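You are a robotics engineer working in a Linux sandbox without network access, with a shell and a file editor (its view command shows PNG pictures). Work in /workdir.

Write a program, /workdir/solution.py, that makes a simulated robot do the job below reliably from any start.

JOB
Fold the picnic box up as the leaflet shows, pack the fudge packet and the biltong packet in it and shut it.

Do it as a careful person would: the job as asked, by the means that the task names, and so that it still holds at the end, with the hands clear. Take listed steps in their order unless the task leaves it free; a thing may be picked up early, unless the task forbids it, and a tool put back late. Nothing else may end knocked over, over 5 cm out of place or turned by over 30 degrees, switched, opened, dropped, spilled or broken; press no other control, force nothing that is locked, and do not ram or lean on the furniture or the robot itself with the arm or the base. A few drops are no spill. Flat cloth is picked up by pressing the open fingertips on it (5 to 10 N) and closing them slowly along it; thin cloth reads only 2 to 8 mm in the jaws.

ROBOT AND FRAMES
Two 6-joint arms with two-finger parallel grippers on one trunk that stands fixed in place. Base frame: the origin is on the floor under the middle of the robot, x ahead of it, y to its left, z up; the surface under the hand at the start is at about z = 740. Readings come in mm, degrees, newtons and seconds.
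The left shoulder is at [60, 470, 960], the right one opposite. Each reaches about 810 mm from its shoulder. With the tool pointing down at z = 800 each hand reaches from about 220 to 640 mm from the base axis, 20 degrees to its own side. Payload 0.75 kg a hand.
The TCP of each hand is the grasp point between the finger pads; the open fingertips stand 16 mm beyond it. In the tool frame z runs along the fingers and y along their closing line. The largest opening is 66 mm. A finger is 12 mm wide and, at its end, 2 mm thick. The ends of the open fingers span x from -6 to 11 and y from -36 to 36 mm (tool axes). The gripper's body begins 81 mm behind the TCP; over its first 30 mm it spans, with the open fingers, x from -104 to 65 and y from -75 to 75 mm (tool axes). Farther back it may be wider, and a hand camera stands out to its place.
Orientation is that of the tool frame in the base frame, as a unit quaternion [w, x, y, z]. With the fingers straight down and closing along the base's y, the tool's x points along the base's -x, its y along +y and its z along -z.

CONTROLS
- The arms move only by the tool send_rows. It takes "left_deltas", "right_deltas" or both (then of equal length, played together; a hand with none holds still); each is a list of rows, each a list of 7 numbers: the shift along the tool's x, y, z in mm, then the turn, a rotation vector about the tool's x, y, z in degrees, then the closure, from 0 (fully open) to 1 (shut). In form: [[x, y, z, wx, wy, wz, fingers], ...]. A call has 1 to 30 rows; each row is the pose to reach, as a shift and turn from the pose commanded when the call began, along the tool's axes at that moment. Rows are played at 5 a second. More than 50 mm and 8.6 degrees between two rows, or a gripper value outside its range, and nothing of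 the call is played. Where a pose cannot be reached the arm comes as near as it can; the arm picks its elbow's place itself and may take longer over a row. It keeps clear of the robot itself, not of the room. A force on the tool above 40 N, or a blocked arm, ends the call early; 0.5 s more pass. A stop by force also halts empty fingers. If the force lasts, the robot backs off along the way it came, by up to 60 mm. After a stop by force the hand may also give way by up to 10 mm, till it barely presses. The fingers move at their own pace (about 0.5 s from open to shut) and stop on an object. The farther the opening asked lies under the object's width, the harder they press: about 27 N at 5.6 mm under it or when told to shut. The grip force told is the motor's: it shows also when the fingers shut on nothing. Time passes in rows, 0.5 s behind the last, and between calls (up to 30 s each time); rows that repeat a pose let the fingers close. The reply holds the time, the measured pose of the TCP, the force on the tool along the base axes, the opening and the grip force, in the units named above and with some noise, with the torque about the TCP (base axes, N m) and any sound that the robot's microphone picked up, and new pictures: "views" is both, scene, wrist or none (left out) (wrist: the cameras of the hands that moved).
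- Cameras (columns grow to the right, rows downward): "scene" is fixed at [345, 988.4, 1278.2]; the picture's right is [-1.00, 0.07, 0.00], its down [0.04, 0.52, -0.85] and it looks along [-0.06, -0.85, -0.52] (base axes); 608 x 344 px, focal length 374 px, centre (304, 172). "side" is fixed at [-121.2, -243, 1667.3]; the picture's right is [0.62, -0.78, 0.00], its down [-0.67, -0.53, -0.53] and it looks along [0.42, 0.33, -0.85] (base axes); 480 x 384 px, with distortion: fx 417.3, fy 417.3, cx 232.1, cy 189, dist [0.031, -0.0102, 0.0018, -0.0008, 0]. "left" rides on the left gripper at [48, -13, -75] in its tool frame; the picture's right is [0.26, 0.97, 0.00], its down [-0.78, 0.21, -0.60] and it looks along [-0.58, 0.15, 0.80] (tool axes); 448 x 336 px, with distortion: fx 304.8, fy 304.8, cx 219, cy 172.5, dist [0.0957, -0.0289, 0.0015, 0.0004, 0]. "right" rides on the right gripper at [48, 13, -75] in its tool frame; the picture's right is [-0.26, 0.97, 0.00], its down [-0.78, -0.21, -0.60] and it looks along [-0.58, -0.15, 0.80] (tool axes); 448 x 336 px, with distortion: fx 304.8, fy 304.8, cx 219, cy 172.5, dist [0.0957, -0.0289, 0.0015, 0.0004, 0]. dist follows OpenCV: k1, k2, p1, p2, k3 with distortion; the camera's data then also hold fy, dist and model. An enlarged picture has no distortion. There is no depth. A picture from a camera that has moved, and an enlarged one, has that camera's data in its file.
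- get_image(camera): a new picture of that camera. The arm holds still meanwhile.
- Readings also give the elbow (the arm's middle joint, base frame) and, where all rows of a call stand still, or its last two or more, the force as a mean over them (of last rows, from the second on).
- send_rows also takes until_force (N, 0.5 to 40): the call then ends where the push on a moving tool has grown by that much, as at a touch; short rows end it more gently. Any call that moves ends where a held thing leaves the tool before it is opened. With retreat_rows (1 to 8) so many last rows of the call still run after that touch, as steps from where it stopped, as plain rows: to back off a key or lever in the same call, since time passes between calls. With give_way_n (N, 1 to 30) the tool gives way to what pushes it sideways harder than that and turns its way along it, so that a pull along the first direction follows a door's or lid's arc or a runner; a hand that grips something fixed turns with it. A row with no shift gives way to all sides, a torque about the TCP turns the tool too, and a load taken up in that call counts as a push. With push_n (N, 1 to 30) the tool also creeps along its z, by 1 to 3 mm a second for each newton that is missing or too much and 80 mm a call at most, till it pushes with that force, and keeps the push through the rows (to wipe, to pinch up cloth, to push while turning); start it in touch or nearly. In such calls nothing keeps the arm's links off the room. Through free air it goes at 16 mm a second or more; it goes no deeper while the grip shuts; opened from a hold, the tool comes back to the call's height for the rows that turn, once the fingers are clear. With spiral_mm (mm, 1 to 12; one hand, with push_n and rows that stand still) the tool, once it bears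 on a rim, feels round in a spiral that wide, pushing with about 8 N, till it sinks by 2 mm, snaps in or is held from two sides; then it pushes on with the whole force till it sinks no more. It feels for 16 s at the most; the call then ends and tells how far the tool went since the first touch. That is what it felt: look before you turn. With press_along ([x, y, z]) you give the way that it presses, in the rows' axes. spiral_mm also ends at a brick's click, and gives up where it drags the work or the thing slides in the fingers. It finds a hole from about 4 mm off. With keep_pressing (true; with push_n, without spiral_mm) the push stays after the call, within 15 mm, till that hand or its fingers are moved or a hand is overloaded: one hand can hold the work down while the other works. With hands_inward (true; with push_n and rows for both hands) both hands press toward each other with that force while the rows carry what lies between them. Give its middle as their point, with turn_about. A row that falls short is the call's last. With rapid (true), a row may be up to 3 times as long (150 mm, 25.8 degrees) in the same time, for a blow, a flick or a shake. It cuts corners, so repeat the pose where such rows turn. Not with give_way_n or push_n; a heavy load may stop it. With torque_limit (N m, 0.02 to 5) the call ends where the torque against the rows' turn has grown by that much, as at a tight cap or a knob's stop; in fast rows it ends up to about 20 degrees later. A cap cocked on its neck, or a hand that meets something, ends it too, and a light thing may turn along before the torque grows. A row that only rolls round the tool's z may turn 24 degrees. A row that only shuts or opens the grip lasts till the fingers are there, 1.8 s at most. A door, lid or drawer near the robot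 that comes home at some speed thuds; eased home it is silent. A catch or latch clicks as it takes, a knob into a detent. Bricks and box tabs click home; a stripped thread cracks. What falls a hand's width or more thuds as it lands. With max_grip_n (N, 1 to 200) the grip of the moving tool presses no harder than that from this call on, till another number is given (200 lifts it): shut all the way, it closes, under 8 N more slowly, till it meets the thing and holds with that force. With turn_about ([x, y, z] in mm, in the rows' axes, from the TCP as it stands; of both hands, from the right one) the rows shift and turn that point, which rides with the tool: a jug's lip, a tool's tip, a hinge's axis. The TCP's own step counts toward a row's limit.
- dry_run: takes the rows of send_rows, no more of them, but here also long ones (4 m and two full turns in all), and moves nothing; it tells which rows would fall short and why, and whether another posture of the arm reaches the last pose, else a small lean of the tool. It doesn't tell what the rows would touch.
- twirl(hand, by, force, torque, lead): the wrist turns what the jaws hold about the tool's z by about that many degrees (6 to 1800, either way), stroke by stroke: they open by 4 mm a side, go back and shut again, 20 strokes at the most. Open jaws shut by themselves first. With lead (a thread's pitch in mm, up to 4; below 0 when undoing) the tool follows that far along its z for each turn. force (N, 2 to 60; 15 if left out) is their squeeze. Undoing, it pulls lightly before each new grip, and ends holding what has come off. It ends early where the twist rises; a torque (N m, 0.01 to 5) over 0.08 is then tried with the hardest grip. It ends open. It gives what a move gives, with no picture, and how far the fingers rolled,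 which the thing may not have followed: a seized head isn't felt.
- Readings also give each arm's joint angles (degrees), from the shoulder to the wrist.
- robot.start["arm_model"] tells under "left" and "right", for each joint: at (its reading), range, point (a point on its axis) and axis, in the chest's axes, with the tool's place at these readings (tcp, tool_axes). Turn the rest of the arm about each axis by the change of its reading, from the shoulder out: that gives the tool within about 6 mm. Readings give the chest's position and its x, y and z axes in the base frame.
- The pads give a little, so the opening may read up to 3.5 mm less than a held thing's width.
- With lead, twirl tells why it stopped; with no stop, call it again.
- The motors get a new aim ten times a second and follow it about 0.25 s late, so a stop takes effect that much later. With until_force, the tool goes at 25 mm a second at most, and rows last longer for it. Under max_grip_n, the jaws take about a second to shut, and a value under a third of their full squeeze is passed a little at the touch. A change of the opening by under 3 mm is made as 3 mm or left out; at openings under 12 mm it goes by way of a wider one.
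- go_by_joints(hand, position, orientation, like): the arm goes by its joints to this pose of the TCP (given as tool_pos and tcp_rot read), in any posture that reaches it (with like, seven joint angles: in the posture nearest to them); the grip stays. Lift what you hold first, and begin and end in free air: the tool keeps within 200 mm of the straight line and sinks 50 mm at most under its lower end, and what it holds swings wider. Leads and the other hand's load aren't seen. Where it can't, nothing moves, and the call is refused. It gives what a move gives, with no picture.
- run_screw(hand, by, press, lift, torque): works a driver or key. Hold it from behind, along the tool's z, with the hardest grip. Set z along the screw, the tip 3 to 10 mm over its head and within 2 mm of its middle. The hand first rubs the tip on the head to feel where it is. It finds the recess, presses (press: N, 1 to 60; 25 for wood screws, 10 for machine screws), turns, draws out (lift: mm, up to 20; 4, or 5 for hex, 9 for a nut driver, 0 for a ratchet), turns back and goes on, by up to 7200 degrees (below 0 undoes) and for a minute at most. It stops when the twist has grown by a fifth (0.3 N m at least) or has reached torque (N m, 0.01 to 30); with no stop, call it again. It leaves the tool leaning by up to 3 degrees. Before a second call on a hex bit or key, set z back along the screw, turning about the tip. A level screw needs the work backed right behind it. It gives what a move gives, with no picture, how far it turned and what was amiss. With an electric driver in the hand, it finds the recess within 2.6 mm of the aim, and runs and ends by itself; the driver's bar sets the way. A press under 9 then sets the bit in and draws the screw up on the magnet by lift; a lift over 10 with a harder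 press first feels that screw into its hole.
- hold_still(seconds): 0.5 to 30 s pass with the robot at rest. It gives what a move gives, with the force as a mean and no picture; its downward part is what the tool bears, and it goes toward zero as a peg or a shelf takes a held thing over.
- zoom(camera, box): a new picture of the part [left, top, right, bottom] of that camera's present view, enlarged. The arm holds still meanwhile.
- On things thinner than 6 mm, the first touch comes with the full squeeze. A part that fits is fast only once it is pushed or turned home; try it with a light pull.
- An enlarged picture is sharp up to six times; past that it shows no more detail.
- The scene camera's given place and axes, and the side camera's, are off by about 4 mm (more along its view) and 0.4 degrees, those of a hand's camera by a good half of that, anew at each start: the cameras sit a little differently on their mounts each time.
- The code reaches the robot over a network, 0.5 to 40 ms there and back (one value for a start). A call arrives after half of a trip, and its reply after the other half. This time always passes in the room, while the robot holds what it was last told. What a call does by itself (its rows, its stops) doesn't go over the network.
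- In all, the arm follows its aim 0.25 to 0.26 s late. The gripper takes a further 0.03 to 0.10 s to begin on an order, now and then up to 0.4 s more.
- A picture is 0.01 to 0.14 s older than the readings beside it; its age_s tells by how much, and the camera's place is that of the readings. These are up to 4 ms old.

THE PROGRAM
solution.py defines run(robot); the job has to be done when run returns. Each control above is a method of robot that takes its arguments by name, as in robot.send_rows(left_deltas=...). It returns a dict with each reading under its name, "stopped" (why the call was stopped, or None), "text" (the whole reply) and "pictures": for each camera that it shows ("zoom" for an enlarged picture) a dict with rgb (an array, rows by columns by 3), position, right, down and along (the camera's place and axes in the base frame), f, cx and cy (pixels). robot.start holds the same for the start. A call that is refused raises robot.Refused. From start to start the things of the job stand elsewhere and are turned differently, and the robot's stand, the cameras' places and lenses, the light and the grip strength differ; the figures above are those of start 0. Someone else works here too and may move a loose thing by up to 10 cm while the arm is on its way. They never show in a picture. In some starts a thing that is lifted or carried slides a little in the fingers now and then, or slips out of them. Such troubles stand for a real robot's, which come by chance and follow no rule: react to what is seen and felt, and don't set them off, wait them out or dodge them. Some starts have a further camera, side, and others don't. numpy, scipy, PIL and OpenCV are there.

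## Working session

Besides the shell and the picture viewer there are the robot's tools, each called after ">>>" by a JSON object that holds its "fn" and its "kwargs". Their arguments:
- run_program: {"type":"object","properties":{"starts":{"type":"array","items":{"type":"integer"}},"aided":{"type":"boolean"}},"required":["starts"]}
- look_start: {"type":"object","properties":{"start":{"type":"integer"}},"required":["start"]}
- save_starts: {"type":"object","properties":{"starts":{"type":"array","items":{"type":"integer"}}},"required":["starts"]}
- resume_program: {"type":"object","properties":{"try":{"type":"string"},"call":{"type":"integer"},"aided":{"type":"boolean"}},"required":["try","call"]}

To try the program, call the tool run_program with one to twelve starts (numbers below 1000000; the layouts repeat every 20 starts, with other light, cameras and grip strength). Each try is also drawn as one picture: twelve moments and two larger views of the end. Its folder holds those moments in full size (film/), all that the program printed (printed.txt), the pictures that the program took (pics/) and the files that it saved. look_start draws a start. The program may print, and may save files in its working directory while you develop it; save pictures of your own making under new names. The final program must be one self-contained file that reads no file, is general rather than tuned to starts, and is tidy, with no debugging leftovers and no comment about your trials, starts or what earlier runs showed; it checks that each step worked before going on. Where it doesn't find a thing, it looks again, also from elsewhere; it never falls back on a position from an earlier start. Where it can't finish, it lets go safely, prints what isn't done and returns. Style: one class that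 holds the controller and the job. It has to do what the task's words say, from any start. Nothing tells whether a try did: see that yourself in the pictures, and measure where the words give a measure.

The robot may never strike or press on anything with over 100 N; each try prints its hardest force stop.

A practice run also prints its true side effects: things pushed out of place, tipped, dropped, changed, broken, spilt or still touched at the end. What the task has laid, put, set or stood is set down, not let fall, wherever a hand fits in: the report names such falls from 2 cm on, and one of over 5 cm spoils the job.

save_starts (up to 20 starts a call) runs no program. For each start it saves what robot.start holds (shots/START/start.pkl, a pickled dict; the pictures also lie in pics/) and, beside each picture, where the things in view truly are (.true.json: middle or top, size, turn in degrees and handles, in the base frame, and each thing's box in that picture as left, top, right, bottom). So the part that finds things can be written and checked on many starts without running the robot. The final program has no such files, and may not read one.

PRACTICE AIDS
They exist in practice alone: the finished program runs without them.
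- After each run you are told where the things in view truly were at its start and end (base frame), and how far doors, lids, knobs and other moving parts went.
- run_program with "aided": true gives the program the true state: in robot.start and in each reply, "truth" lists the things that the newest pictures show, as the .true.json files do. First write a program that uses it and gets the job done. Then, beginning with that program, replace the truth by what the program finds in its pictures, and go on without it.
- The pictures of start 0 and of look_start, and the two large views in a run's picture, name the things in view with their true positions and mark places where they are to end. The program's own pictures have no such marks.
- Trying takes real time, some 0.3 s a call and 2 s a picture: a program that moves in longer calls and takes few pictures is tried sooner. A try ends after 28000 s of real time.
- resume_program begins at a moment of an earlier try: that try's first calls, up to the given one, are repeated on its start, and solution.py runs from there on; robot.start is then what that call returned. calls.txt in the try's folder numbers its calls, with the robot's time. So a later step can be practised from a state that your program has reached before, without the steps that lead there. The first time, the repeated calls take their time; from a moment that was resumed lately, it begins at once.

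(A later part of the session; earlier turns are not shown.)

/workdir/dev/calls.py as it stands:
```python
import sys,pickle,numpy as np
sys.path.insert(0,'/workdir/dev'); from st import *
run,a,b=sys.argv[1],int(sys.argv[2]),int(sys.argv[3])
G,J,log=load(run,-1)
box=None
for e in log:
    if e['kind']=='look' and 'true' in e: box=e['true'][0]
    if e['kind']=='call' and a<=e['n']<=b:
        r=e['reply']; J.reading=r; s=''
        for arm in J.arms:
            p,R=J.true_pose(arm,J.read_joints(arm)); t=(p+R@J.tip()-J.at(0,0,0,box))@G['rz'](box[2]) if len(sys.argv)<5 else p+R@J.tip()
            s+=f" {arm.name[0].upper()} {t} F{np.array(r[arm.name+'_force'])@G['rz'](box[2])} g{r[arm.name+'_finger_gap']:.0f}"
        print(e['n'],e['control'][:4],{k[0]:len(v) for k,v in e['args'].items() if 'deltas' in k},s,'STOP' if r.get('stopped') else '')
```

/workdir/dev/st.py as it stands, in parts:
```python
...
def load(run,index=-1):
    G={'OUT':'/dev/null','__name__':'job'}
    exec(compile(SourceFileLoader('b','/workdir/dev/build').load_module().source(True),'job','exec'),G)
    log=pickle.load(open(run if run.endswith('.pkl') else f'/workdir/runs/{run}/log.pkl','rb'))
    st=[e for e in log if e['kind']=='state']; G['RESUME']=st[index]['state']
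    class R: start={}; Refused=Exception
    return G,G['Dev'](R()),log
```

```bash
cd /workdir; awk -F'[][]' '$2>=304 && $2<=470' runs/056_start18/out.txt | cut -c1-250 | sed 's/fs:9[0-9] ns:9[0-9] fbe:[0-9]* nbe:[0-9]*//' | head -90
```

```text
      moved biltong packet [457.0, -204.0, 751.0] 94.0 -> [459.0, -203.0, 782.0] 94.0 tilt 0
      moved biltong packet [459.0, -203.0, 782.0] 94.0 -> [463.0, -260.0, 781.0] 90.0 tilt 0
      moved biltong packet [463.0, -261.0, 783.0] 90.0 -> [462.0, -262.0, 751.0] 90.0 tilt 1
      moved fudge packet [327.0, -162.0, 751.0] 175.0 -> [327.0, -159.0, 779.0] 175.0 tilt 0
      moved fudge packet [327.0, -159.0, 779.0] 175.0 -> [323.0, -224.0, 781.0] 179.0 tilt 0
      moved fudge packet [325.0, -223.0, 781.0] 180.0 -> [324.0, -223.0, 751.0] 180.0 tilt 0
      moved picnic box [363.0, 75.0, 741.0] 3.0 -> [352.0, 77.0, 741.0] 4.0 tilt 0
      moved picnic box [351.0, 80.0, 741.0] 5.0 -> [378.0, 81.0, 741.0] 3.0 tilt 0
      moved picnic box [385.0, 78.0, 741.0] 3.0 -> [373.0, 79.0, 741.0] 2.0 tilt 0
      moved picnic box [371.0, 75.0, 742.0] 1.0 -> [374.0, 84.0, 742.0] 1.0 tilt 0
      moved picnic box [373.0, 82.0, 742.0] 0.0 -> [375.0, 71.0, 742.0] 1.0 tilt 0
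[304] t=548 fit [371.1 72.9 1.4] 500 0.0 15.8 [0.2 0.2 0.0] (99.7 89.0)
[304] look ok [371.1 72.9 1.4] err [0.9 -0.4 0.2] fbe:5 nbe:7 ffe:-4 | true  ffe:102 nfe:100
[304] t=548 real=1542 STEP clear the working area |  ffe:102 nfe:100 [-0.9 0.4 -0.2]
[305] t=551 packet biltong [459.6 -258.6 90.0] 5954.1 ERR [1.3 0.7 -0.2] z 751.0 tilt 0
[306] t=552 packet fudge [320.8 -220.0 -0.1] 4598.2 ERR [0.7 0.8 -0.3] z 751.0 tilt 0
[306] t=552 real=1550 STEP roll the front wall over the ears |  ffe:102 nfe:100 [-0.9 0.4 -0.2]
[308] t=556 fit [371.1 72.8 1.3] 442 0.0 0.0 [0.1 0.2 0.0] ()
[308] look ok [371.1 72.8 1.3] err [1.0 -0.6 0.2] fbe:5 nbe:7 ffe:-4 | true  ffe:102 nfe:100
[308] t=556 station [371.1 72.8 1.3] -100.0 [333.0 42.0 -2.0] 13.5 |  ffe:102 nfe:100 [-1.0 0.6 -0.2]
[309] t=560 missing 0.0
[309] t=560 missing 0.0
[310] t=562 missing 0.0
[310] t=562 missing 0.0
      moved picnic box [375.0, 71.0, 741.0] 1.0 -> [347.0, 48.0, 741.0] -2.0 tilt 0
[319] t=571 dragged [6.6 2.4] |  ffe:102 nfe:100 [-28.9 -20.5 -2.1]
[323] t=579 fit [344.2 51.5 -0.7] 482 0.0 0.0 [0.1 0.2 0.0] ()
[323] look ok [344.2 51.5 -0.7] err [1.0 -0.7 0.0] fbe:5 nbe:7 ffe:-3 | true  ffe:102 nfe:100
[324] t=583 missing 0.0
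[325] t=584 missing 0.0
[331] t=594 engaged R + [-0.2 -150.6 15.1] - [-0.4 -201.0 1.2] err [-1.4 2.3 1.5] F [-2.0 -12.9 -0.8] gap 52.3 gf 5.0
[332] t=596 stroke 0 40 10 R + [-5.0 -117.6 90.7] - [-4.4 -165.5 76.5] err [-5.4 11.6 4.8] F [-0.8 0.1 -2.3] gap 49.9 gf 0.0 |  ffe:102 nfe:100 [-1.0 -0.3 -0.0]
[333] t=599 released |  ffe:102 nfe:100 [-1.0 -0.3 -0.0]
[335] t=602 engaged R + [-3.2 -150.0 16.5] - [-3.3 -200.9 2.6] err [-3.2 2.7 2.9] F [-3.0 -16.1 -0.6] gap 52.8 gf 7.8
[336] t=604 stroke 0 40 11 R + [-6.8 -117.4 87.6] - [-6.1 -165.2 73.5] err [-6.2 11.9 1.8] F [0.0 -1.2 -1.7] gap 49.9 gf 0.0 |  ffe:102 nfe:100 [-1.0 -0.3 0.3]
[337] t=606 released |  ffe:102 nfe:100 [-1.0 -0.3 0.3]
[340] t=613 fit [344.7 51.3 -0.7] 466 0.0 20.7 [0.2 0.2 0.0] (1.5)
[340] look ok [344.7 51.3 -0.7] err [1.4 0.1 0.0] fbe:5 nbe:8 ffe:-3 | true  ffe:102 nfe:100
[341] t=617 missing 0.0
[342] t=618 missing 0.0
[351] t=631 engaged R + [-1.8 -151.4 15.7] - [-1.5 -201.8 1.8] err [-1.1 2.8 2.1] F [-2.5 -13.3 -1.5] gap 52.3 gf 5.3
[352] t=633 stroke 0 40 10 R + [-5.6 -117.9 89.8] - [-4.7 -165.7 75.5] err [-4.3 12.6 3.8] F [0.3 -0.5 -1.9] gap 49.9 gf 0.1 |  ffe:102 nfe:100 [0.6 0.9 -0.0]
[353] t=635 released |  ffe:102 nfe:100 [0.6 0.9 -0.0]
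[355] t=638 engaged R + [-1.7 -150.8 15.0] - [-1.7 -201.5 1.0] err [-1.3 3.2 1.4] F [-1.4 -11.9 -1.3] gap 52.6 gf 5.9
[356] t=640 stroke 0 40 11 R + [-5.4 -118.6 87.9] - [-4.6 -166.5 73.9] err [-4.2 11.9 2.2] F [0.2 -1.2 -1.9] gap 49.9 gf 0.0 |  ffe:102 nfe:100 [0.6 0.9 -0.0]
[357] t=642 released |  ffe:102 nfe:100 [0.6 0.9 -0.0]
[360] t=649 fit [346.3 52.2 -0.5] 498 0.0 26.0 [0.1 0.2 0.0] (0.7)
[360] look ok [346.3 52.2 -0.5] err [1.0 -0.1 0.2] fbe:6 nbe:8 ffe:-3 | true  ffe:102 nfe:100
[361] t=653 missing 0.0
[362] t=654 missing 0.0
[371] t=668 engaged R + [1.5 -151.2 14.6] - [1.4 -201.6 0.7] err [1.7 0.1 1.0] F [-2.5 -13.5 -1.0] gap 52.3 gf 6.6
[372] t=670 stroke 0 40 10 R + [-0.8 -121.0 85.3] - [-0.1 -169.4 71.3] err [0.2 6.3 -0.3] F [0.6 -1.1 -4.4] gap 50.4 gf 0.5 |  ffe:102 nfe:100 fw:33 wt:13 iw:9 [-0.0 -1.9 0.1]
[373] t=672 released |  ffe:102 nfe:100 fw:13 wt:3 [-0.0 -1.9 0.1]
[375] t=675 engaged R + [-6.0 -134.4 18.9] - [-5.0 -182.6 4.3] err [-4.6 17.2 4.3] F [0.7 -3.9 -2.0] gap 50.4 gf 1.7
[376] t=677 stroke 0 40 11 R + [-5.5 -118.1 85.3] - [-4.7 -166.5 71.3] err [-4.4 8.2 -0.3] F [0.9 -1.3 -3.3] gap 50.4 gf 0.2 |  ffe:102 nfe:100 fw:38 wt:9 iw:6 [-0.0 -2.9 0.1]
[377] t=679 released |  ffe:102 nfe:100 fw:15 wt:3 [-0.0 -2.9 0.1]
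[380] t=686 fit [347.8 49.3 -0.6] 480 0.0 71.5 [0.1 0.2 0.0] (16.9)
[380] look ok [347.8 49.3 -0.6] err [1.6 -0.0 -0.1] fbe:6 nbe:8 wt:-3 | true  ffe:102 nfe:100 fw:14 wt:3
[381] t=690 missing 0.0
[382] t=691 missing 0.0
[393] t=706 scooped R + [0.3 -81.5 120.5] - [0.8 -116.8 84.6] err [-0.1 0.7 2.0] F [-2.6 -4.5 0.2] gap 50.4 gf 1.0 |  ffe:102 nfe:100 fw:69 wt:7 iw:4 [-0.6 -2.0 -0.2]
[397] t=715 fit [348.8 46.9 -0.6] 522 0.0 51.3 [0.1 0.2 0.0] (33.6 -0.1 -1.9)
[397] look ok [348.8 46.9 -0.6] err [1.6 -0.4 0.2] fbe:6 nbe:8 wt:-3 | true  ffe:102 nfe:100 fw:31 wt:3
[398] t=719 missing 0.0
[399] t=720 missing 0.0
[410] t=735 up R + [-0.1 -95.3 93.1] - [0.2 -130.4 58.0] err [-0.5 1.2 0.2] F [-2.1 -4.1 1.8] gap 49.7 gf 0.2 |  ffe:102 nfe:100 fw:86 wt:6 iw:3 [-0.6 0.4 0.1]
[411] t=737 roll R + [-0.3 -57.4 80.5] - [-0.4 -100.9 43.4] err [-0.7 1.9 -0.2] F [-3.5 -4.2 3.2] gap 57.1 gf 0.7 |  ffe:102 nfe:101 fw:91 wt:41 iw:13 [-0.6 0.4 0.1]
[412] t=738 roll R + [1.5 -45.8 55.0] - [1.5 -98.3 24.8] err [1.1 0.4 -1.1] F [-2.2 -4.9 5.4] gap 60.5 gf 0.2 |  ffe:102 nfe:100 fw:91 wt:68 iw:26 [-0.6 0.4 0.1]
[413] STOP stopped in row 3 (right hand): the held thing left the tool; the commanded pose is now the measured one
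[414] t=741 roll R + [2.9 -51.9 30.9] - [2.8 -92.9 18.1] err [2.5 1.5 0.6] F [-1.0 -2.2 0.3] gap 43.0 gf 1.1 |  ffe:96 nfe:95 fw:91 wt:85 iw:42 [-0.6 0.4 0.1]
[415] STOP stopped in row 4 (right hand): the held thing left the tool; the commanded pose is now the measured one
[416] t=743 roll R + [3.2 -66.7 24.0] - [3.0 -92.4 23.2] err [3.9 1.8 6.7] F [-4.3 -8.6 -1.7] gap 25.7 gf 5.0 |  ffe:92 nfe:91 fw:90 wt:98 iw:53 [0.4 1.4 0.3]
[419] t=747 pinch R + [3.9 -75.4 29.3] - [3.9 -92.9 28.8] err [4.5 6.0 12.5] F [3.5 2.6 -2.1] gap 17.5 gf 20.0 |  ffe:90 nfe:90 fw:89 wt:96 iw:64 [0.4 2.4 0.1]
[420] t=748 pressed 12 False R + [3.9 -75.4 29.0] - [3.9 -92.9 28.4] err [4.5 6.3 14.3] F [-2.4 -5.2 19.3] gap 17.5 gf 20.1 |  ffe:90 nfe:90 fw:89 wt:96 iw:64 [0.4 2.4 0.1]
[421] t=749 pressed 20 False R + [4.0 -75.4 28.8] - [4.0 -92.7 28.2] err [4.6 6.4 14.1] F [-3.0 -5.9 25.3] gap 17.3 gf 20.1 |  ffe:90 nfe:90 fw:89 wt:96 iw:64 [0.4 2.4 0.1]
[422] t=750 pressed 26 False R + [4.1 -75.2 28.3] - [4.1 -92.7 27.7] err [4.7 6.5 13.6] F [-1.4 -4.4 30.0] gap 17.5 gf 19.6 |  ffe:90 nfe:90 fw:89 wt:96 iw:64 [0.4 2.4 0.1]
      moved picnic box [354.0, 47.0, 741.0] -1.0 -> [353.0, 31.0, 800.0] 0.0 tilt 12
      moved picnic box [353.0, 30.0, 800.0] 0.0 -> [353.0, 37.0, 742.0] -1.0 tilt 0
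[429] t=762 fit [349.6 38.0 -0.3] 438 0.0 281.5 [0.2 0.3 0.1] (51.0 44.7 43.2)
[429] t=762 fit [349.6 37.9 -0.3] 456 0.0 267.9 [0.2 0.3 0.0] (51.0 60.6 30.5)
[429] t=762 fit [349.6 37.9 -0.3] 456 0.0 267.9 [0.2 0.3 0.0] (51.0 60.6 30.5)
[429] t=762 fit [349.6 37.9 -0.3] 461 0.0 279.7 [0.2 0.3 0.0] (51.3 32.0 62.2)
[429] look ok [349.6 37.9 -0.3] err [1.3 -1.4 0.2] fbe:6 nbe:8 ffe:10 nfe:12 wt:5 iw:-5 | true  ffe:90 nfe:90 fw:52 wt:56 iw:35
[430] t=767 missing 0.0
[431] t=769 missing 0.0
[441] t=782 up R + [-0.6 -57.8 87.9] - [-0.4 -104.8 41.5] err [-2.1 -1.6 -2.2] F [-0.6 -1.6 -4.4] gap 66.0 gf 0.0 |  ffe:90 nfe:90 fw:74 wt:56 iw:35 [-1.3 0.4 -0.2]
[442] t=783 roll R + [0.2 -61.6 78.3] - [0.4 -105.3 41.5] err [-1.2 -2.5 -2.0] F [-0.5 -1.6 -1.0] gap 57.1 gf 0.3 |  ffe:90 nfe:90 fw:73 wt:56 iw:35 [-1.3 0.4 -0.2]
[443] t=784 roll R + [-0.9 -51.6 50.9] - [-1.0 -102.4 22.6] err [-2.6 -4.8 -4.0] F [-1.9 -3.7 1.6] gap 58.1 gf 1.7 |  ffe:90 nfe:90 fw:66 wt:59 iw:37 [-1.3 0.4 -0.2]
[444] t=786 roll R + [-0.7 -56.4 29.1] - [-0.8 -101.0 15.6] err [-2.2 -4.9 -1.4] F [-3.6 -7.7 4.9] gap 46.6 gf 13.3 |  ffe:93 nfe:99 fw:65 wt:40 iw:80 [-1.3 0.4 -0.0]
[445] t=788 roll R + [-0.8 -53.8 18.9] - [-0.9 -98.7 17.1] err [-2.2 4.1 1.0] F [-2.3 -4.6 0.8] gap 44.9 gf 20.5 |  ffe:93 nfe:110 fw:78 wt:21 iw:96 [-1.3 0.4 -0.0]
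```

```bash
cd /workdir; for s in 0 1 3 4 6 8 9 10 11 14 16 18; do echo "== $s"; grep -E "\] t=[0-9]+ (roll|pinch|pressed) |left the tool" runs/056_start$s/out.txt | awk -F'[][]' '$2>200' | sed -E 's/fs:[0-9]+ ns:[0-9]+ fbe:[0-9]+ nbe:[0-9]+ //; s/t=[0-9]+ //; s/R \+ \[[^]]*\] - //; s/STOP stopped in (row [0-9]+).*/STOP \1/; s/ \[[^]]*\]$//' | head -20| tail -n +3 | cut -c1-150 | head -9; done
```

```text
== 0
[441] roll [0.6 -95.1 16.4] err [-0.4 0.2 -0.9] F [-2.4 -3.1 4.0] gap 44.5 gf 0.8 | ffe:90 nfe:91 fw:88 wt:96 iw:36
[442] STOP row 4
[443] roll [0.7 -93.2 17.4] err [0.8 1.6 1.0] F [-2.2 -7.7 -2.9] gap 26.7 gf 4.0 | ffe:90 nfe:90 fw:89 wt:97 iw:59
[446] pinch [1.7 -92.8 26.4] err [3.7 2.9 10.0] F [1.0 0.4 -2.3] gap 8.7 gf 10.9 | ffe:90 nfe:90 fw:90 wt:70 iw:110
[447] pressed 12 True [1.7 -92.8 21.9] err [3.6 3.5 7.5] F [-0.1 -1.3 14.1] gap 9.4 gf 13.0 | ffe:90 nfe:90 fw:90 wt:81 iw:100
== 1
[530] STOP row 3
[531] roll [0.6 -92.4 17.7] err [1.2 1.9 0.2] F [-0.8 -0.9 0.3] gap 43.7 gf 0.6 | ffe:94 nfe:92 fw:90 wt:94 iw:34
[532] STOP row 4
[533] roll [2.3 -92.2 24.7] err [3.0 3.4 8.3] F [-2.9 -9.2 1.3] gap 27.5 gf 3.5 | ffe:91 nfe:91 fw:90 wt:96 iw:52
[536] pinch [1.5 -92.1 28.1] err [3.1 1.8 11.7] F [0.0 -1.5 -0.2] gap 8.5 gf 16.7 | ffe:90 nfe:90 fw:90 wt:70 iw:110
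[537] pressed 12 False [1.6 -92.0 26.4] err [3.3 2.5 12.1] F [-1.4 -5.2 20.5] gap 8.8 gf 18.2 | ffe:90 nfe:90 fw:90 wt:79 iw:101
[538] pressed 20 True [1.7 -91.7 26.2] err [3.4 2.6 11.9] F [-1.3 -3.7 25.3] gap 8.6 gf 17.3 | ffe:90 nfe:90 fw:90 wt:80 iw:101
[726] STOP row 5
== 3
[355] STOP row 3
[356] roll [0.1 -92.0 19.6] err [0.8 2.5 2.3] F [0.7 -1.2 0.1] gap 44.5 gf 1.4 | ffe:92 nfe:90 fw:88 wt:94 iw:32
[357] STOP row 4
[358] STOP row 1
[359] roll [1.8 -91.4 27.1] err [3.9 5.5 10.7] F [-1.4 -8.7 0.8] gap 28.1 gf 3.8 | ffe:92 nfe:90 fw:90 wt:97 iw:49
[362] pinch [1.9 -91.2 30.6] err [2.6 7.2 14.3] F [1.2 1.0 -3.1] gap 17.6 gf 17.8 | ffe:90 nfe:90 fw:89 wt:96 iw:64
[363] pressed 12 False [2.1 -91.1 30.5] err [2.7 7.6 16.4] F [-1.3 -3.0 19.5] gap 17.6 gf 17.7 | ffe:90 nfe:90 fw:89 wt:96 iw:64
[364] pressed 20 False [2.0 -91.0 30.4] err [2.7 7.7 16.3] F [-1.2 -3.6 25.7] gap 17.6 gf 17.6 | ffe:90 nfe:90 fw:89 wt:96 iw:64
[365] pressed 26 False [2.2 -91.0 30.0] err [2.9 7.8 15.9] F [-2.7 -3.9 29.0] gap 17.9 gf 17.9 | ffe:90 nfe:90 fw:89 wt:96 iw:64
== 4
[307] roll [-0.0 -93.3 17.5] err [-0.0 0.4 -0.2] F [-1.8 -4.8 6.1] gap 42.3 gf 1.6 | ffe:93 nfe:93 fw:90 wt:98 iw:32
[308] STOP row 4
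[309] roll [-0.3 -92.5 16.9] err [1.2 1.1 0.5] F [-2.7 -7.9 -2.2] gap 25.2 gf 5.5 | ffe:92 nfe:92 fw:90 wt:98 iw:60
[312] pinch [0.7 -93.0 24.1] err [2.7 2.1 7.7] F [2.1 -1.0 -0.9] gap 8.7 gf 15.4 | ffe:90 nfe:90 fw:90 wt:69 iw:111
[313] pressed 12 False [1.3 -93.0 23.2] err [3.3 2.4 8.9] F [-1.1 -4.5 19.1] gap 8.7 gf 16.6 | ffe:90 nfe:90 fw:90 wt:75 iw:105
[314] pressed 20 True [1.4 -92.8 22.6] err [3.4 2.6 8.3] F [-0.4 -4.2 25.1] gap 8.7 gf 16.5 | ffe:90 nfe:90 fw:90 wt:80 iw:100
== 6
[298] roll [1.6 -92.4 18.2] err [1.3 2.2 0.8] F [-3.2 -4.2 5.9] gap 44.1 gf 1.6 | ffe:92 nfe:92 fw:90 wt:98 iw:26
[299] STOP row 4
[300] roll [2.3 -92.2 17.3] err [1.9 1.9 0.9] F [-1.5 -6.7 -1.4] gap 28.1 gf 4.6 | ffe:91 nfe:91 fw:90 wt:97 iw:55
[303] pinch [2.8 -92.6 23.6] err [3.9 1.6 7.2] F [2.6 -0.3 -3.9] gap 8.7 gf 11.7 | ffe:90 nfe:90 fw:90 wt:70 iw:110
[304] pressed 12 True [3.0 -92.5 20.7] err [4.1 2.2 6.4] F [0.2 -4.1 15.1] gap 9.0 gf 12.6 | ffe:90 nfe:90 fw:90 wt:80 iw:100
== 8
[326] roll [-1.0 -92.3 24.3] err [-0.5 2.2 6.9] F [-4.3 -9.2 10.8] gap 43.9 gf 3.8 | ffe:98 nfe:95 fw:91 wt:85 iw:35
[327] STOP row 4
[328] roll [1.4 -91.4 21.4] err [1.9 0.7 4.9] F [-0.8 -8.4 -1.4] gap 22.2 gf 16.5 | ffe:90 nfe:90 fw:90 wt:97 iw:61
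[331] pinch [1.1 -91.5 30.1] err [3.0 3.2 13.7] F [1.0 -2.1 -0.8] gap 9.9 gf 15.2 | ffe:91 nfe:91 fw:90 wt:69 iw:108
[332] pressed 12 False [1.4 -91.5 29.2] err [3.3 3.5 14.9] F [-0.1 -3.7 18.2] gap 9.7 gf 14.4 | ffe:91 nfe:91 fw:90 wt:69 iw:109
[333] pressed 20 False [1.1 -92.1 24.5] err [3.0 3.1 10.2] F [0.2 -3.3 19.9] gap 10.1 gf 15.4 | ffe:90 nfe:90 fw:90 wt:70 iw:109
[334] pressed 26 False [0.9 -92.2 20.0] err [2.8 2.9 5.7] F [1.3 2.0 19.3] gap 9.9 gf 15.6 | ffe:90 nfe:90 fw:90 wt:70 iw:109
[354] roll [-2.4 -99.3 42.6] err [-2.0 1.8 -0.7] F [-2.2 -2.3 0.8] gap 57.8 gf 0.1 | ffe:90 nfe:90 fw:90 wt:70 iw:108
[355] roll [-6.2 -95.7 21.2] err [-5.8 -0.1 -5.4] F [-2.0 -2.9 1.1] gap 57.8 gf 0.1 | ffe:90 nfe:90 fw:90 wt:70 iw:108
== 9
[334] roll [-2.9 -91.2 21.1] err [-1.5 1.5 3.4] F [-2.5 -2.5 3.6] gap 42.3 gf 0.6 | ffe:97 nfe:94 fw:91 wt:84 iw:42
[335] STOP row 4
[336] roll [-2.2 -91.4 18.9] err [-0.8 2.4 2.5] F [-1.9 -6.3 -2.4] gap 27.6 gf 3.7 | ffe:91 nfe:90 fw:90 wt:97 iw:55
[339] pinch [-1.7 -90.9 28.0] err [2.7 2.2 11.6] F [2.7 0.3 -3.0] gap 8.8 gf 15.2 | ffe:90 nfe:90 fw:90 wt:69 iw:111
[340] pressed 12 True [-1.7 -91.5 26.6] err [2.7 3.0 12.3] F [-3.7 -7.6 17.2] gap 8.8 gf 16.5 | ffe:90 nfe:90 fw:90 wt:80 iw:100
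== 10
[265] STOP row 3
[266] roll [-1.1 -92.7 19.3] err [-1.5 2.2 2.0] F [-2.8 -3.0 0.8] gap 44.0 gf 1.7 | ffe:94 nfe:92 fw:89 wt:92 iw:32
[267] roll [-0.7 -91.6 24.3] err [0.8 4.4 7.9] F [-4.6 -9.2 0.2] gap 27.2 gf 4.2 | ffe:93 nfe:92 fw:90 wt:98 iw:49
[270] pinch [0.2 -91.3 28.1] err [2.8 4.2 11.7] F [1.8 1.0 -0.4] gap 8.8 gf 10.7 | ffe:90 nfe:90 fw:90 wt:70 iw:110
[271] pressed 12 True [0.1 -91.5 24.3] err [2.7 4.6 10.0] F [-0.9 -4.0 15.4] gap 9.2 gf 13.0 | ffe:90 nfe:90 fw:90 wt:80 iw:100
== 11
[353] roll [0.2 -93.4 18.5] err [0.2 0.2 0.7] F [-2.7 -5.4 6.7] gap 41.4 gf 2.3 | ffe:93 nfe:94 fw:91 wt:98 iw:33
[354] STOP row 4
[355] roll [0.1 -92.4 17.6] err [0.2 1.2 1.2] F [-2.9 -7.9 -2.8] gap 26.6 gf 4.1 | ffe:92 nfe:92 fw:90 wt:98 iw:58
[358] pinch [-0.1 -92.4 24.3] err [1.4 1.1 8.0] F [1.4 0.2 -2.5] gap 8.7 gf 11.4 | ffe:90 nfe:90 fw:90 wt:69 iw:111
[359] pressed 12 True [-0.2 -92.6 21.8] err [1.8 1.3 7.5] F [-1.2 -6.0 17.9] gap 9.0 gf 12.0 | ffe:90 nfe:90 fw:90 wt:80 iw:101
== 14
[282] STOP row 3
[283] roll [1.1 -91.3 24.9] err [1.4 3.1 7.4] F [-2.7 -6.7 2.3] gap 43.8 gf 4.8 | ffe:96 nfe:99 fw:91 wt:82 iw:37
[284] STOP row 4
[285] roll [1.3 -92.1 25.7] err [4.2 3.9 9.3] F [-2.9 -9.1 1.3] gap 26.2 gf 4.8 | ffe:92 nfe:93 fw:90 wt:98 iw:50
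[288] pinch [2.3 -92.3 29.5] err [5.7 4.0 13.2] F [1.3 -0.8 -0.2] gap 9.3 gf 10.8 | ffe:91 nfe:91 fw:90 wt:69 iw:110
[289] pressed 12 False [2.2 -92.1 27.2] err [5.6 4.7 12.9] F [-0.9 -4.8 17.4] gap 9.6 gf 11.5 | ffe:91 nfe:91 fw:90 wt:69 iw:110
[290] pressed 20 False [2.3 -92.4 23.0] err [5.7 4.6 8.7] F [0.4 -1.4 19.5] gap 9.9 gf 12.4 | ffe:90 nfe:90 fw:90 wt:69 iw:109
[291] pressed 26 False [1.8 -92.5 18.4] err [5.2 4.4 4.1] F [1.2 0.4 18.8] gap 9.9 gf 13.1 | ffe:90 nfe:90 fw:90 wt:70 iw:109
[311] roll [-1.1 -103.0 42.9] err [-0.4 0.5 -0.4] F [-0.6 -2.1 -0.8] gap 57.9 gf 0.1 | ffe:90 nfe:90 fw:90 wt:70 iw:108
== 16
[293] roll [-1.7 -92.4 17.8] err [-0.2 -0.5 0.1] F [-2.7 -4.9 6.1] gap 41.5 gf 2.6 | ffe:94 nfe:93 fw:91 wt:97 iw:32
[294] STOP row 4
[295] roll [-1.7 -92.1 19.9] err [0.3 -0.1 3.5] F [-3.2 -8.6 -3.7] gap 26.9 gf 4.7 | ffe:92 nfe:92 fw:90 wt:97 iw:56
[298] pinch [-1.0 -91.5 26.8] err [2.4 0.2 10.4] F [1.2 -0.8 -0.5] gap 8.6 gf 13.1 | ffe:90 nfe:90 fw:90 wt:69 iw:111
[299] pressed 12 True [-0.1 -92.0 25.0] err [2.9 0.3 10.6] F [-2.1 -4.3 15.7] gap 9.1 gf 14.8 | ffe:90 nfe:90 fw:90 wt:80 iw:100
== 18
[413] STOP row 3
[414] roll [2.8 -92.9 18.1] err [2.5 1.5 0.6] F [-1.0 -2.2 0.3] gap 43.0 gf 1.1 | ffe:96 nfe:95 fw:91 wt:85 iw:42
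[415] STOP row 4
[416] roll [3.0 -92.4 23.2] err [3.9 1.8 6.7] F [-4.3 -8.6 -1.7] gap 25.7 gf 5.0 | ffe:92 nfe:91 fw:90 wt:98 iw:53
[419] pinch [3.9 -92.9 28.8] err [4.5 6.0 12.5] F [3.5 2.6 -2.1] gap 17.5 gf 20.0 | ffe:90 nfe:90 fw:89 wt:96 iw:64
[420] pressed 12 False [3.9 -92.9 28.4] err [4.5 6.3 14.3] F [-2.4 -5.2 19.3] gap 17.5 gf 20.1 | ffe:90 nfe:90 fw:89 wt:96 iw:64
[421] pressed 20 False [4.0 -92.7 28.2] err [4.6 6.4 14.1] F [-3.0 -5.9 25.3] gap 17.3 gf 20.1 | ffe:90 nfe:90 fw:89 wt:96 iw:64
[422] pressed 26 False [4.1 -92.7 27.7] err [4.7 6.5 13.6] F [-1.4 -4.4 30.0] gap 17.5 gf 19.6 | ffe:90 nfe:90 fw:89 wt:96 iw:64
[442] roll [0.4 -105.3 41.5] err [-1.2 -2.5 -2.0] F [-0.5 -1.6 -1.0] gap 57.1 gf 0.3 | ffe:90 nfe:90 fw:73 wt:56 iw:35
```

```bash
cd /workdir; cat > dev/prise.py <<'E'
import sys,re,glob
rows={}
for p in sorted(sum((glob.glob(f'/workdir/runs/{a}/out.txt') for a in sys.argv[2:]),[])):
    step='';eng=None;k=0
    for l in open(p):
        if ' STEP ' in l: step=l.split('STEP ')[1].split(' |')[0].strip(); k=0
        elif ' engaged ' in l: eng=l
        elif ' stroke 0 40' in l and sys.argv[1] in step:
            k+=1; g=lambda s,t: re.search(t,s)[1]
            print(p.split('/')[-2][:3],p.split('/')[-2][9:].rjust(2),step[-14:],k,'push',g(l,r'stroke 0 40 (\d+)'),'err',g(eng,r'err (\[[^]]*\])'),'F',g(eng,r'F (\[[^]]*\])'),'gf',g(eng,r'gf ([\d.]+)'),'->',g(l,r'gf ([\d.]+)'),' '.join(re.findall(r'(?:fw|wt|iw|bw| l|fl):-?\d+',l)))
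E
python3 dev/prise.py "front wall" '055*' '056*'
```

```text
055 12  over the ears 1 push 7 err [0.6 3.5 0.7] F [-0.0 -7.8 -2.0] gf 4.7 -> 0.0 
055 12  over the ears 2 push 9 err [2.3 4.1 0.4] F [0.4 -10.7 -0.1] gf 5.5 -> 0.4 fw:32 wt:11 iw:10
055 13  over the ears 1 push 7 err [2.0 1.2 1.7] F [-0.2 -10.3 -0.2] gf 4.5 -> 0.3 
055 13  over the ears 2 push 9 err [2.0 1.4 1.9] F [-1.3 -12.1 -0.6] gf 6.5 -> 0.0 
055 13  over the ears 3 push 7 err [1.5 1.0 1.7] F [-1.2 -9.8 0.7] gf 4.6 -> 0.7 fw:31 wt:12 iw:11
055 13  over the ears 4 push 9 err [-1.1 12.0 4.2] F [0.5 -3.8 -1.8] gf 1.4 -> 0.4 fw:37 wt:7 iw:6
055 15  over the ears 1 push 7 err [0.4 1.6 0.9] F [-1.1 -9.4 -0.2] gf 5.1 -> 0.1 
055 15  over the ears 2 push 9 err [1.4 2.2 1.1] F [-0.4 -14.4 0.3] gf 8.1 -> 0.0 
055 15  over the ears 3 push 7 err [-0.1 1.3 0.7] F [-0.4 -9.5 -0.7] gf 4.7 -> 1.6 fw:30 wt:12 iw:11
055 17  over the ears 1 push 7 err [0.3 2.5 1.0] F [3.0 -7.9 -1.5] gf 5.0 -> 0.2 
055 17  over the ears 2 push 9 err [-0.8 2.3 1.2] F [-1.9 -10.3 -1.6] gf 4.6 -> 0.0 
055 17  over the ears 3 push 7 err [-0.4 2.7 1.2] F [0.6 -7.3 0.1] gf 3.8 -> 1.2 fw:30 wt:12 iw:10
055 19  over the ears 1 push 7 err [-0.9 0.9 1.2] F [-0.6 -9.3 -1.4] gf 4.8 -> 0.0 
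055 19  over the ears 2 push 9 err [-0.4 1.2 1.3] F [1.8 -10.6 -1.9] gf 6.0 -> 0.8 fw:31 wt:11 iw:10
055  2  over the ears 1 push 7 err [-0.3 2.1 1.3] F [-1.1 -10.3 -2.1] gf 4.2 -> 0.1 
055  2  over the ears 2 push 9 err [0.4 2.4 1.4] F [0.5 -12.1 -0.8] gf 5.9 -> 0.0 
055  2  over the ears 3 push 7 err [0.9 1.5 1.4] F [-0.9 -9.8 -0.2] gf 5.0 -> 1.0 fw:30 wt:12 iw:11
055  5  over the ears 1 push 7 err [-0.2 2.3 1.5] F [-0.5 -10.5 0.7] gf 5.4 -> 0.0 fw:3
055  5  over the ears 2 push 9 err [0.0 3.4 1.5] F [-2.1 -13.3 0.3] gf 5.9 -> 0.8 fw:32 wt:12 iw:11
055  7  over the ears 1 push 7 err [0.9 0.3 2.4] F [-1.6 -10.5 0.2] gf 4.7 -> 0.1 fw:3 wt:-2
055  7  over the ears 2 push 9 err [0.4 1.2 2.5] F [-0.8 -13.2 2.6] gf 6.9 -> 0.5 fw:33 wt:11 iw:10
055  8  over the ears 1 push 7 err [0.5 1.9 1.7] F [0.2 -8.8 -2.4] gf 3.4 -> 0.2 
055  8  over the ears 2 push 9 err [-0.8 2.0 1.9] F [0.5 -11.8 -1.7] gf 5.5 -> 1.4 fw:32 wt:11 iw:10
056  0  over the ears 1 push 10 err [0.6 1.8 2.2] F [-0.9 -14.1 3.5] gf 7.0 -> 0.0 
056  0  over the ears 2 push 11 err [0.2 2.0 2.2] F [-1.9 -14.7 -0.5] gf 6.4 -> 0.5 fw:33 wt:13 iw:9
056  1  over the ears 1 push 10 err [1.7 2.6 2.1] F [-1.7 -13.3 1.6] gf 6.4 -> 1.5 fw:26 wt:17 iw:14
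056 10  over the ears 1 push 10 err [0.2 2.3 1.2] F [-1.5 -13.8 -1.7] gf 6.5 -> 0.1 
056 10  over the ears 2 push 11 err [-0.4 2.7 1.1] F [-1.8 -15.1 -0.2] gf 6.3 -> 1.2 fw:32 wt:13 iw:10
056 11  over the ears 1 push 10 err [3.0 0.9 3.1] F [-2.5 -14.6 0.6] gf 5.8 -> 0.0 wt:3 iw:-2
056 11  over the ears 2 push 11 err [0.1 1.6 3.2] F [-3.5 -18.8 3.2] gf 6.9 -> 1.0 fw:27 wt:19 iw:11
056 14  over the ears 1 push 10 err [0.3 1.9 1.2] F [-1.9 -14.2 0.9] gf 7.4 -> 0.0 
056 14  over the ears 2 push 11 err [1.3 2.1 1.4] F [-1.0 -15.1 0.0] gf 6.3 -> 1.7 fw:31 wt:15 iw:11
056 16  over the ears 1 push 10 err [0.7 1.6 2.1] F [-2.4 -15.7 2.4] gf 7.5 -> 0.1 wt:3 iw:-2
056 16  over the ears 2 push 11 err [-0.0 1.8 1.9] F [-2.0 -14.4 -0.4] gf 7.3 -> 0.8 fw:32 wt:16 iw:9
056 18  over the ears 1 push 10 err [-1.4 2.3 1.5] F [-2.0 -12.9 -0.8] gf 5.0 -> 0.0 
056 18  over the ears 2 push 11 err [-3.2 2.7 2.9] F [-3.0 -16.1 -0.6] gf 7.8 -> 0.0 
056 18  over the ears 3 push 10 err [-1.1 2.8 2.1] F [-2.5 -13.3 -1.5] gf 5.3 -> 0.1 
056 18  over the ears 4 push 11 err [-1.3 3.2 1.4] F [-1.4 -11.9 -1.3] gf 5.9 -> 0.0 
056 18  over the ears 5 push 10 err [1.7 0.1 1.0] F [-2.5 -13.5 -1.0] gf 6.6 -> 0.5 fw:33 wt:13 iw:9
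056 18  over the ears 6 push 11 err [-4.6 17.2 4.3] F [0.7 -3.9 -2.0] gf 1.7 -> 0.2 fw:38 wt:9 iw:6
056  3  over the ears 1 push 10 err [2.2 3.2 3.2] F [-0.3 -16.5 4.0] gf 8.1 -> 0.2 
056  3  over the ears 2 push 11 err [1.3 3.2 3.5] F [-2.5 -14.5 0.4] gf 6.1 -> 0.8 fw:32 wt:12 iw:10
056  4  over the ears 1 push 10 err [0.6 1.1 3.6] F [-3.3 -16.1 0.9] gf 7.1 -> 0.0 wt:4 iw:-2
056  4  over the ears 2 push 11 err [-0.2 2.0 3.5] F [-2.4 -16.7 -0.2] gf 7.3 -> 0.9 fw:28 wt:23 iw:10
056  6  over the ears 1 push 10 err [0.6 2.6 0.9] F [-3.9 -13.9 -0.2] gf 5.9 -> 0.0 wt:2 iw:-2
056  6  over the ears 2 push 11 err [0.2 2.7 0.8] F [-1.1 -14.9 0.4] gf 6.5 -> 1.1 fw:32 wt:14 iw:9
056  8  over the ears 1 push 10 err [2.3 2.1 2.4] F [-0.9 -12.6 0.1] gf 7.1 -> 0.1 wt:2 iw:-2
056  8  over the ears 2 push 11 err [1.7 2.1 2.2] F [-1.1 -13.7 -2.0] gf 6.8 -> 1.4 fw:30 wt:15 iw:10
056  9  over the ears 1 push 10 err [-1.2 2.8 1.2] F [-1.6 -13.2 -0.9] gf 5.8 -> 0.2 
056  9  over the ears 2 push 11 err [-1.1 3.0 1.3] F [-1.5 -14.3 0.8] gf 5.8 -> 0.9 fw:29 wt:15 iw:12
```

```bash
cd /workdir; python3 dev/calls.py 056_start1 90 97; python3 dev/calls.py 056_start1 138 143; python3 dev/calls.py 056_start11 78 81; python3 dev/calls.py 056_start11 290 294;  python3 dev/calls.py 056_start14 132 135; python3 dev/calls.py 056_start16 36 39;  python3 dev/calls.py 056_start4 260 263; cat src/p2.py
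```

```text
90 send {'l': 1}  L [ 40.1 126.   13.6] F[-0.  -1.   0.9] g0 R [  -0.7 -124.7   13.4] F[-0.6  0.5  1.6] g0 
91 send {'r': 1}  L [ 39.9 126.2  13.4] F[ 0.9 -1.   1. ] g0 R [   0.8 -124.8   13.3] F[-3.3 -3.9  0.2] g0 
92 send {'l': 6, 'r': 6}  L [ 39.8 126.9   2.4] F[-1.7 -4.3 12.8] g0 R [   1.1 -123.5    3.6] F[ 2.7  1.8 12. ] g0 
93 send {'l': 7, 'r': 7}  L [54.3 55.5  2.5] F[-2.3 10.5 15.9] g0 R [ -29.2 -190.3    3.8] F[4.  4.7 7.9] g0 
94 send {'l': 2, 'r': 2}  L [54.5 55.1  2.3] F[-1.6 15.9 20.5] g0 R [ -29.2 -190.5    3.5] F[-5.1 -3.5 17. ] g0 
95 send {'l': 2, 'r': 2}  L [54.8 54.4  2.4] F[-1.8 23.3 28.8] g0 R [ -29.  -190.9    3.6] F[-7.5 -6.4 20.9] g0 
96 send {'l': 1, 'r': 1}  L [55.2 51.9  4.4] F[-0.6  0.1  0.6] g0 R [ -28.9 -190.7    4. ] F[-1.  -0.9  3.2] g0 STOP
138 send {'l': 5, 'r': 5}  L [ 28.9 168.2 199.7] F[ 3.8 -1.2  0.7] g66 R [ -28.6 -166.8  201. ] F[0.2 0.3 1.6] g66 
139 send {'l': 14, 'r': 14}  L [ -1.  126.2  90. ] F[-0.6  1.  -0.1] g0 R [   1.8 -124.9   90.8] F[-3.4 -3.4  0. ] g0 
140 send {'l': 4, 'r': 4}  L [ -0.7 125.1  14.1] F[-1.7  1.4  2. ] g0 R [   0.8 -125.3   14.8] F[0.1 1.2 1.4] g0 
141 send {'l': 6, 'r': 6}  L [  0.2 124.4   2.7] F[ 0.7 -2.8 14.3] g0 R [  -0.9 -126.3    3.5] F[-1.2 -2.1 16.4] g0 
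142 send {'l': 8, 'r': 8}  L [  8.8 120.4   3.7] F[ 1.9 -2.   1.5] g0 R [   8.  -129.5    4. ] F[4.1 0.5 2.1] g0 STOP
78 send {'l': 1}  L [116.4  50.3   9. ] F[ 3.2 -3.2 -2.3] g58 R [-22.    6.6   8.3] F[-6.7  3.5 26.3] g0 
79 send {'l': 1}  L [116.1  52.5   8.8] F[ 4.7 -2.9 -1.7] g58 R [-22.    6.6   8.3] F[-6.5  3.4 26.7] g0 
80 send {'l': 3}  L [116.4  52.4   2.3] F[-1.   0.9  7.3] g58 R [-21.9   6.6   8.3] F[-6.4  4.1 24.8] g0 
81 send {'l': 6}  L [108.6  53.3   3.3] F[ 0.2 -0.1  0.1] g58 R [-23.1   6.1   8.9] F[ 0.9  0.1 -0.6] g0 STOP
290 send {'l': 7, 'r': 7}  L [-36.5  86.3   3.4] F[2.6 4.1 6.3] g0 R [ -53.4 -172.5    5.7] F[ 6.2  2.4 10.3] g0 
291 send {'l': 2, 'r': 2}  L [-37.   85.4   3. ] F[-3.7 16.  21.5] g0 R [ -53.7 -172.8    5.5] F[ 2.6 -2.3 13.6] g0 
292 send {'l': 1, 'r': 1}  L [-36.9  85.3   3. ] F[-6.1 23.5 26.3] g0 R [ -53.6 -172.8    5.4] F[ 0.6 -9.8 20. ] g0 
293 send {'l': 1, 'r': 1}  L [-36.8  85.1   3. ] F[-8.6 25.2 29.2] g0 R [ -53.5 -172.9    5.4] F[  0.6 -11.2  22.4] g0 
294 send {'l': 1, 'r': 1}  L [-37.1  81.6   5.1] F[0.2 0.4 0.4] g0 R [ -53.9 -172.3    5.6] F[-0.2 -1.5  4.8] g0 STOP
132 send {'l': 1, 'r': 1}  L [-13.  115.2   4.4] F[4.1 4.  6.7] g0 R [ -20.8 -139.9    2.4] F[-5.7 -8.7 19.6] g0 
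133 send {'l': 1, 'r': 1}  L [-13.1 115.1   4.3] F[ 2.8  7.5 10. ] g0 R [ -20.8 -139.8    2.7] F[ -9.9 -13.9  24.8] g0 
134 send {'l': 1, 'r': 1}  L [-12.8 115.    4.1] F[-1.9 15.2 19.5] g0 R [ -20.6 -139.7    2.6] F[-12.3 -19.   28.3] g0 
135 send {'l': 1, 'r': 1}  L [-13.3 114.    4.3] F[0.  0.3 2.6] g0 R [ -20.1 -136.4    4.1] F[1.6 1.3 0.7] g0 STOP
36 send {'l': 9, 'r': 9}  L [11.9 68.2  5.6] F[-3.3 14.  25. ] g0 R [-106.6 -159.4    4.1] F[8.  0.9 7.8] g0 
37 send {'l': 2, 'r': 2}  L [11.9 66.8  5.7] F[-2.3 17.1 27.5] g0 R [-107.6 -160.     3.9] F[ 5.  -3.6  6.7] g0 
38 send {'l': 2, 'r': 2}  L [12.7 65.7  5.4] F[-4.  23.5 32.4] g0 R [-108.4 -160.3    3.5] F[ 3.6 -6.8  9. ] g0 
39 send {'l': 2, 'r': 2}  L [12.6 62.2  7.7] F[ 0.3 -0.5 -0.1] g0 R [-108.3 -159.2    4.2] F[0.2 0.1 2.3] g0 STOP
260 send {'r': 1}  L [ 3.4 40.3  3.4] F[-0.8  6.4 25.3] g0 R [   1.  -188.1   20.8] F[-2.7 -1.   1.5] g50 
261 send {'r': 1}  L [ 3.4 40.3  3.4] F[-0.8  4.8 25.2] g0 R [   1.3 -189.2   21.7] F[ 0.5  0.4 -2.2] g50 
262 send {'r': 1}  L [ 3.4 40.3  3.4] F[-1.6  4.7 25.7] g0 R [   2.  -189.9   21.2] F[ 2.   1.9 -2.2] g50 
263 send {'r': 5}  L [ 3.3 39.7  3.5] F[-0.7  2.2  5.1] g0 R [   4.7 -184.8   15.5] F[0.8 1.3 0. ] g50 STOP
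    # ---- Kinematics ----

    def new_arm(self, name, side):
        picture = self.robot.start["pictures"][name]
        arm = SimpleNamespace(name=name, side=side, shoulder=vec(60, 470 * side, 960), fix=CALIBRATION_MEAN.copy(),
                              gap=WIDEST, trim=np.zeros(6), green=None)
        point, rotation = self.read_pose(arm)
        left, _, right = np.linalg.svd(np.stack([picture["right"], picture["down"], picture["along"]], 1))
        arm.mount = rotation.T @ (picture["position"] - point), rotation.T @ left @ right
        self.resync(arm)
        return arm

    def read_pose(self, arm):
        w, x, y, z = self.reading[arm.name + "_tcp_rot"]
        return vec(*self.reading[arm.name + "_tool_pos"]), Rotation.from_quat([x, y, z, w]).as_matrix()

    def read_joints(self, arm):
        return self.inverse(arm, *self.read_pose(arm))

    @staticmethod
    def links(arm, q):
        """The tool's pose for these joint angles, with each joint's axis and a point on it."""
        base = rz(q[0])
        elbow = arm.shoulder + base @ ry(q[1]) @ UPPER_ARM
        fore = base @ ry(q[1] + q[2])
        wrist = elbow + fore[:, 2] * FOREARM
        twist = fore @ rz(q[3])
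        tool = twist @ ry(q[4]) @ rz(q[5])
        axes = [UP, base[:, 1], base[:, 1], fore[:, 2], twist[:, 1], tool[:, 2]]
        return wrist + tool[:, 2] * HAND, tool, axes, [arm.shoulder, arm.shoulder, elbow, wrist, wrist, wrist]

    @staticmethod
    def inverse(arm, point, rotation):
        x, y, z = point - rotation[:, 2] * HAND - arm.shoulder
        upper, offset = norm(UPPER_ARM), atan2(UPPER_ARM[0], UPPER_ARM[2])
        bend = (x * x + y * y + z * z - upper ** 2 - FOREARM ** 2) / (2 * upper * FOREARM)
        if abs(bend) > 1:
            raise RuntimeError(f"the {arm.name} arm does not reach that far")
        bend = math.degrees(math.acos(bend))
        rise = atan2(math.hypot(x, y), z) - atan2(FOREARM * sin(bend), upper + FOREARM * cos(bend))
        wrist = (rz(atan2(y, x)) @ ry(rise + bend)).T @ rotation
        return vec(atan2(y, x), rise - offset, bend + offset, atan2(wrist[1, 2], wrist[0, 2]),
                   atan2(math.hypot(wrist[0, 2], wrist[1, 2]), wrist[2, 2]), atan2(wrist[2, 1], -wrist[2, 0]))

    def true_pose(self, arm, q, fix=None):
        """Where the tool truly is when the motors read these angles."""
        fix = arm.fix if fix is None else fix
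        point, rotation = self.links(arm, q + fix[:6])[:2]
        return point + fix[6:9], rotation

    def joints_for(self, arm, point, rotation):
        q = self.inverse(arm, point - arm.fix[6:9], rotation) - arm.fix[:6]
        if (q < JOINT_RANGE[:, 0] + 2).any() or (q > JOINT_RANGE[:, 1] - 2).any():
            raise RuntimeError(f"a joint of the {arm.name} arm would be at its end")
        return q

    @staticmethod
    def tip(finger=0, gap=0.0):
        """The tip of a finger (+1 or -1 along the tool's y) or, with 0, the point between both tips."""
        return vec(2.5, finger * gap / 2, 16)

    def tip_pose(self, arm, finger=0, q=None):
        """The place of a fingertip and the tool's rotation: as aimed at, or at the given joint angles."""
        point, rotation = self.true_pose(arm, arm.q if q is None else q)
        return point + rotation @ self.tip(finger, arm.gap), rotation

    def torques(self, arm, q, force, place=NONE):
        """The joint torques of a force at a place of the tool."""
        point, rotation, axes, pivots = self.links(arm, q + arm.fix[:6])
        return (np.cross(point + rotation @ place - np.array(pivots), force) * axes).sum(1) / 1000

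    def tip_error(self, arm, finger=0):
        return self.tip_pose(arm, finger, self.read_joints(arm))[0] - self.tip_pose(arm, finger)[0]

    def hand_points(self, arm, q, true=True):
        point, rotation = self.true_pose(arm, q) if true else self.links(arm, q)[:2]
        return point + np.vstack([HAND_SHAPE, HAND_CAMERA * (1, -arm.side, 1)]) @ rotation.T

    @staticmethod
    def from_shelf(points):
        ahead, beyond = points[:, 0] - SHELF_FRONT, np.maximum(points[:, 2] - SHELF_TOP, SHELF_BOTTOM - points[:, 2])
        return np.where((ahead > 0) & (beyond > 0), np.hypot(ahead, beyond), np.maximum(ahead, beyond)).min()

    def room(self, arm, q):
        """How many mm this posture has to spare toward the robot's shelf and the leaflets."""
        points = self.hand_points(arm, q)
        height = points[:, 2] - TABLE
        leaflet = np.maximum(self.leaflet_x + LEAFLET_LEAN * height - points[:, 0], height - LEAFLET_HEIGHT).min()
        return min(self.from_shelf(self.hand_points(arm, q, False)) - KEEP_OUT, self.from_shelf(points) - 6, leaflet - 6)

    def room_at(self, arm, point, rotation, finger=0, gap=0.0):
        """The same for a pose of a fingertip, with the arm's reach counted in."""
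        try:
            q = self.joints_for(arm, point - rotation @ self.tip(finger, gap), rotation)
        except RuntimeError:
            return -100.0
        return min(self.room(arm, q), q[2] - 30, 67 - q[1], q[4] - 12)
```

```bash
cd /workdir; for a in 1:136:143 11:70:82 4:250:264; do IFS=: read s x y <<< $a; echo == $s; awk -F'[][]' -v x=$x -v y=$y '$2>=x && $2<=y' runs/056_start$s/out.txt | grep -v "missing\| fit " | cut -c1-210; done; python3 - <<'E'
import pickle,numpy as np
np.set_printoptions(precision=1,suppress=True,linewidth=200)
for s,n in ((4,263),(11,81),(1,142)):
    log=pickle.load(open(f'/workdir/runs/056_start{s}/log.pkl','rb'))
    for e in log:
        if e['kind']=='call' and e['n']==n:
            for k,v in e['args'].items(): print(s,k,np.array(v)[:,:6])
E
```

```text
== 1
[138] look ok [293.7 127.0 11.0] err [0.2 -0.2 0.1]  | true fs:80
[138] t=274 real=635 STEP fold the near side | fs:80 [-0.2 0.2 -0.1]
[138] t=274 station [293.7 127.0 11.0] -36.1 [369.0 116.0 6.0] 2.4 | fs:80 [-0.2 0.2 -0.1]
[142] STOP stopped in row 4 (left hand): the force on the tool passed its limit at 40 N (the readings are from after the stop); the commanded pose is now the measured one
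[143] t=282 TROUBLE stopped in row 4 (left hand): the force on the tool passed its limit at 40 N (the readings are from after the stop); the commanded pose is now the measured one | fs:80 [10.8 -0.8 -0.6]
== 11
[81] STOP stopped in row 6 (right hand): the force on the tool passed its limit at 40 N (the readings are from after the stop); the commanded pose is now the measured one
[82] t=156 TROUBLE stopped in row 6 (right hand): the force on the tool passed its limit at 40 N (the readings are from after the stop); the commanded pose is now the measured one |  [-2.3 2.0 0.6]
== 4
[250] t=459 released | fs:91 ns:89 fbe:93 nbe:94 ffe:93 nfe:94 fw:10 wt:10 [-1.0 -0.4 0.1]
[253] look ok [327.8 49.7 -0.3] err [0.9 0.6 -0.1] fbe:6 nbe:7 ffe:6 nfe:7 fw:4 wt:-10 | true fs:91 ns:89 fbe:93 nbe:94 ffe:93 nfe:94 fw:10 wt:10
[263] STOP stopped in row 5 (right hand): the force on the tool passed its limit at 41 N (the readings are from after the stop); the commanded pose is now the measured one
[264] t=482 TROUBLE stopped in row 5 (right hand): the force on the tool passed its limit at 41 N (the readings are from after the stop); the commanded pose is now the measured one | fs:91 ns:89 fbe:93 nbe:94 f
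4 right_deltas [[ 1.1 -7.5 10.6  0.6  0.5  0.3]
 [ 1.5  3.9 14.2  0.2  0.5 -0.1]
 [ 2.7  9.7 17.3  0.1  0.5 -0.2]
 [ 3.8 15.5 20.4  0.   0.6 -0.3]
 [ 5.  21.4 23.5 -0.   0.7 -0.4]]
11 left_deltas [[ 5.8  5.9 -9.6  0.1  0.5  0.3]
 [ 8.5 13.7 -8.6 -0.5  0.2  0.8]
 [11.1 21.3 -7.3 -1.1 -0.   1.3]
 [13.3 31.4  0.2 -2.5 -0.9  2.2]
 [15.3 41.4  7.4 -3.9 -1.8  3. ]
 [21.4 35.6 -7.2 -2.4 -0.5  3.1]]
1 left_deltas [[ -23.8   -3.    -1.3    0.5   -1.7   -1.1]
 [ -34.4   -4.9   -0.8    0.8   -1.7   -1. ]
 [ -45.5   -6.1   -0.2    0.8   -1.8   -1. ]
 [ -56.6   -7.3    0.3    0.9   -1.9   -1. ]
 [ -67.6   -8.5    0.9    1.    -2.    -1. ]
 [ -78.6   -9.7    1.5    1.1   -2.1   -1. ]
 [ -89.5  -11.     2.1    1.1   -2.1   -1. ]
 [-100.4  -12.2    2.7    1.2   -2.2   -1. ]]
1 right_deltas [[-21.9  -1.3  -5.9  -1.   -1.2   1. ]
 [-29.9  -2.8  -6.5  -1.   -1.2   1.1]
 [-37.9  -4.5  -7.1  -1.   -1.2   1.1]
 [-46.   -6.2  -7.7  -1.   -1.2   1.1]
 [-54.1  -7.9  -8.3  -1.   -1.2   1.1]
 [-62.1  -9.6  -8.8  -1.   -1.2   1.1]
 [-70.2 -11.3  -9.4  -1.   -1.2   1.1]
 [-78.3 -13.   -9.9  -1.   -1.3   1. ]]
```

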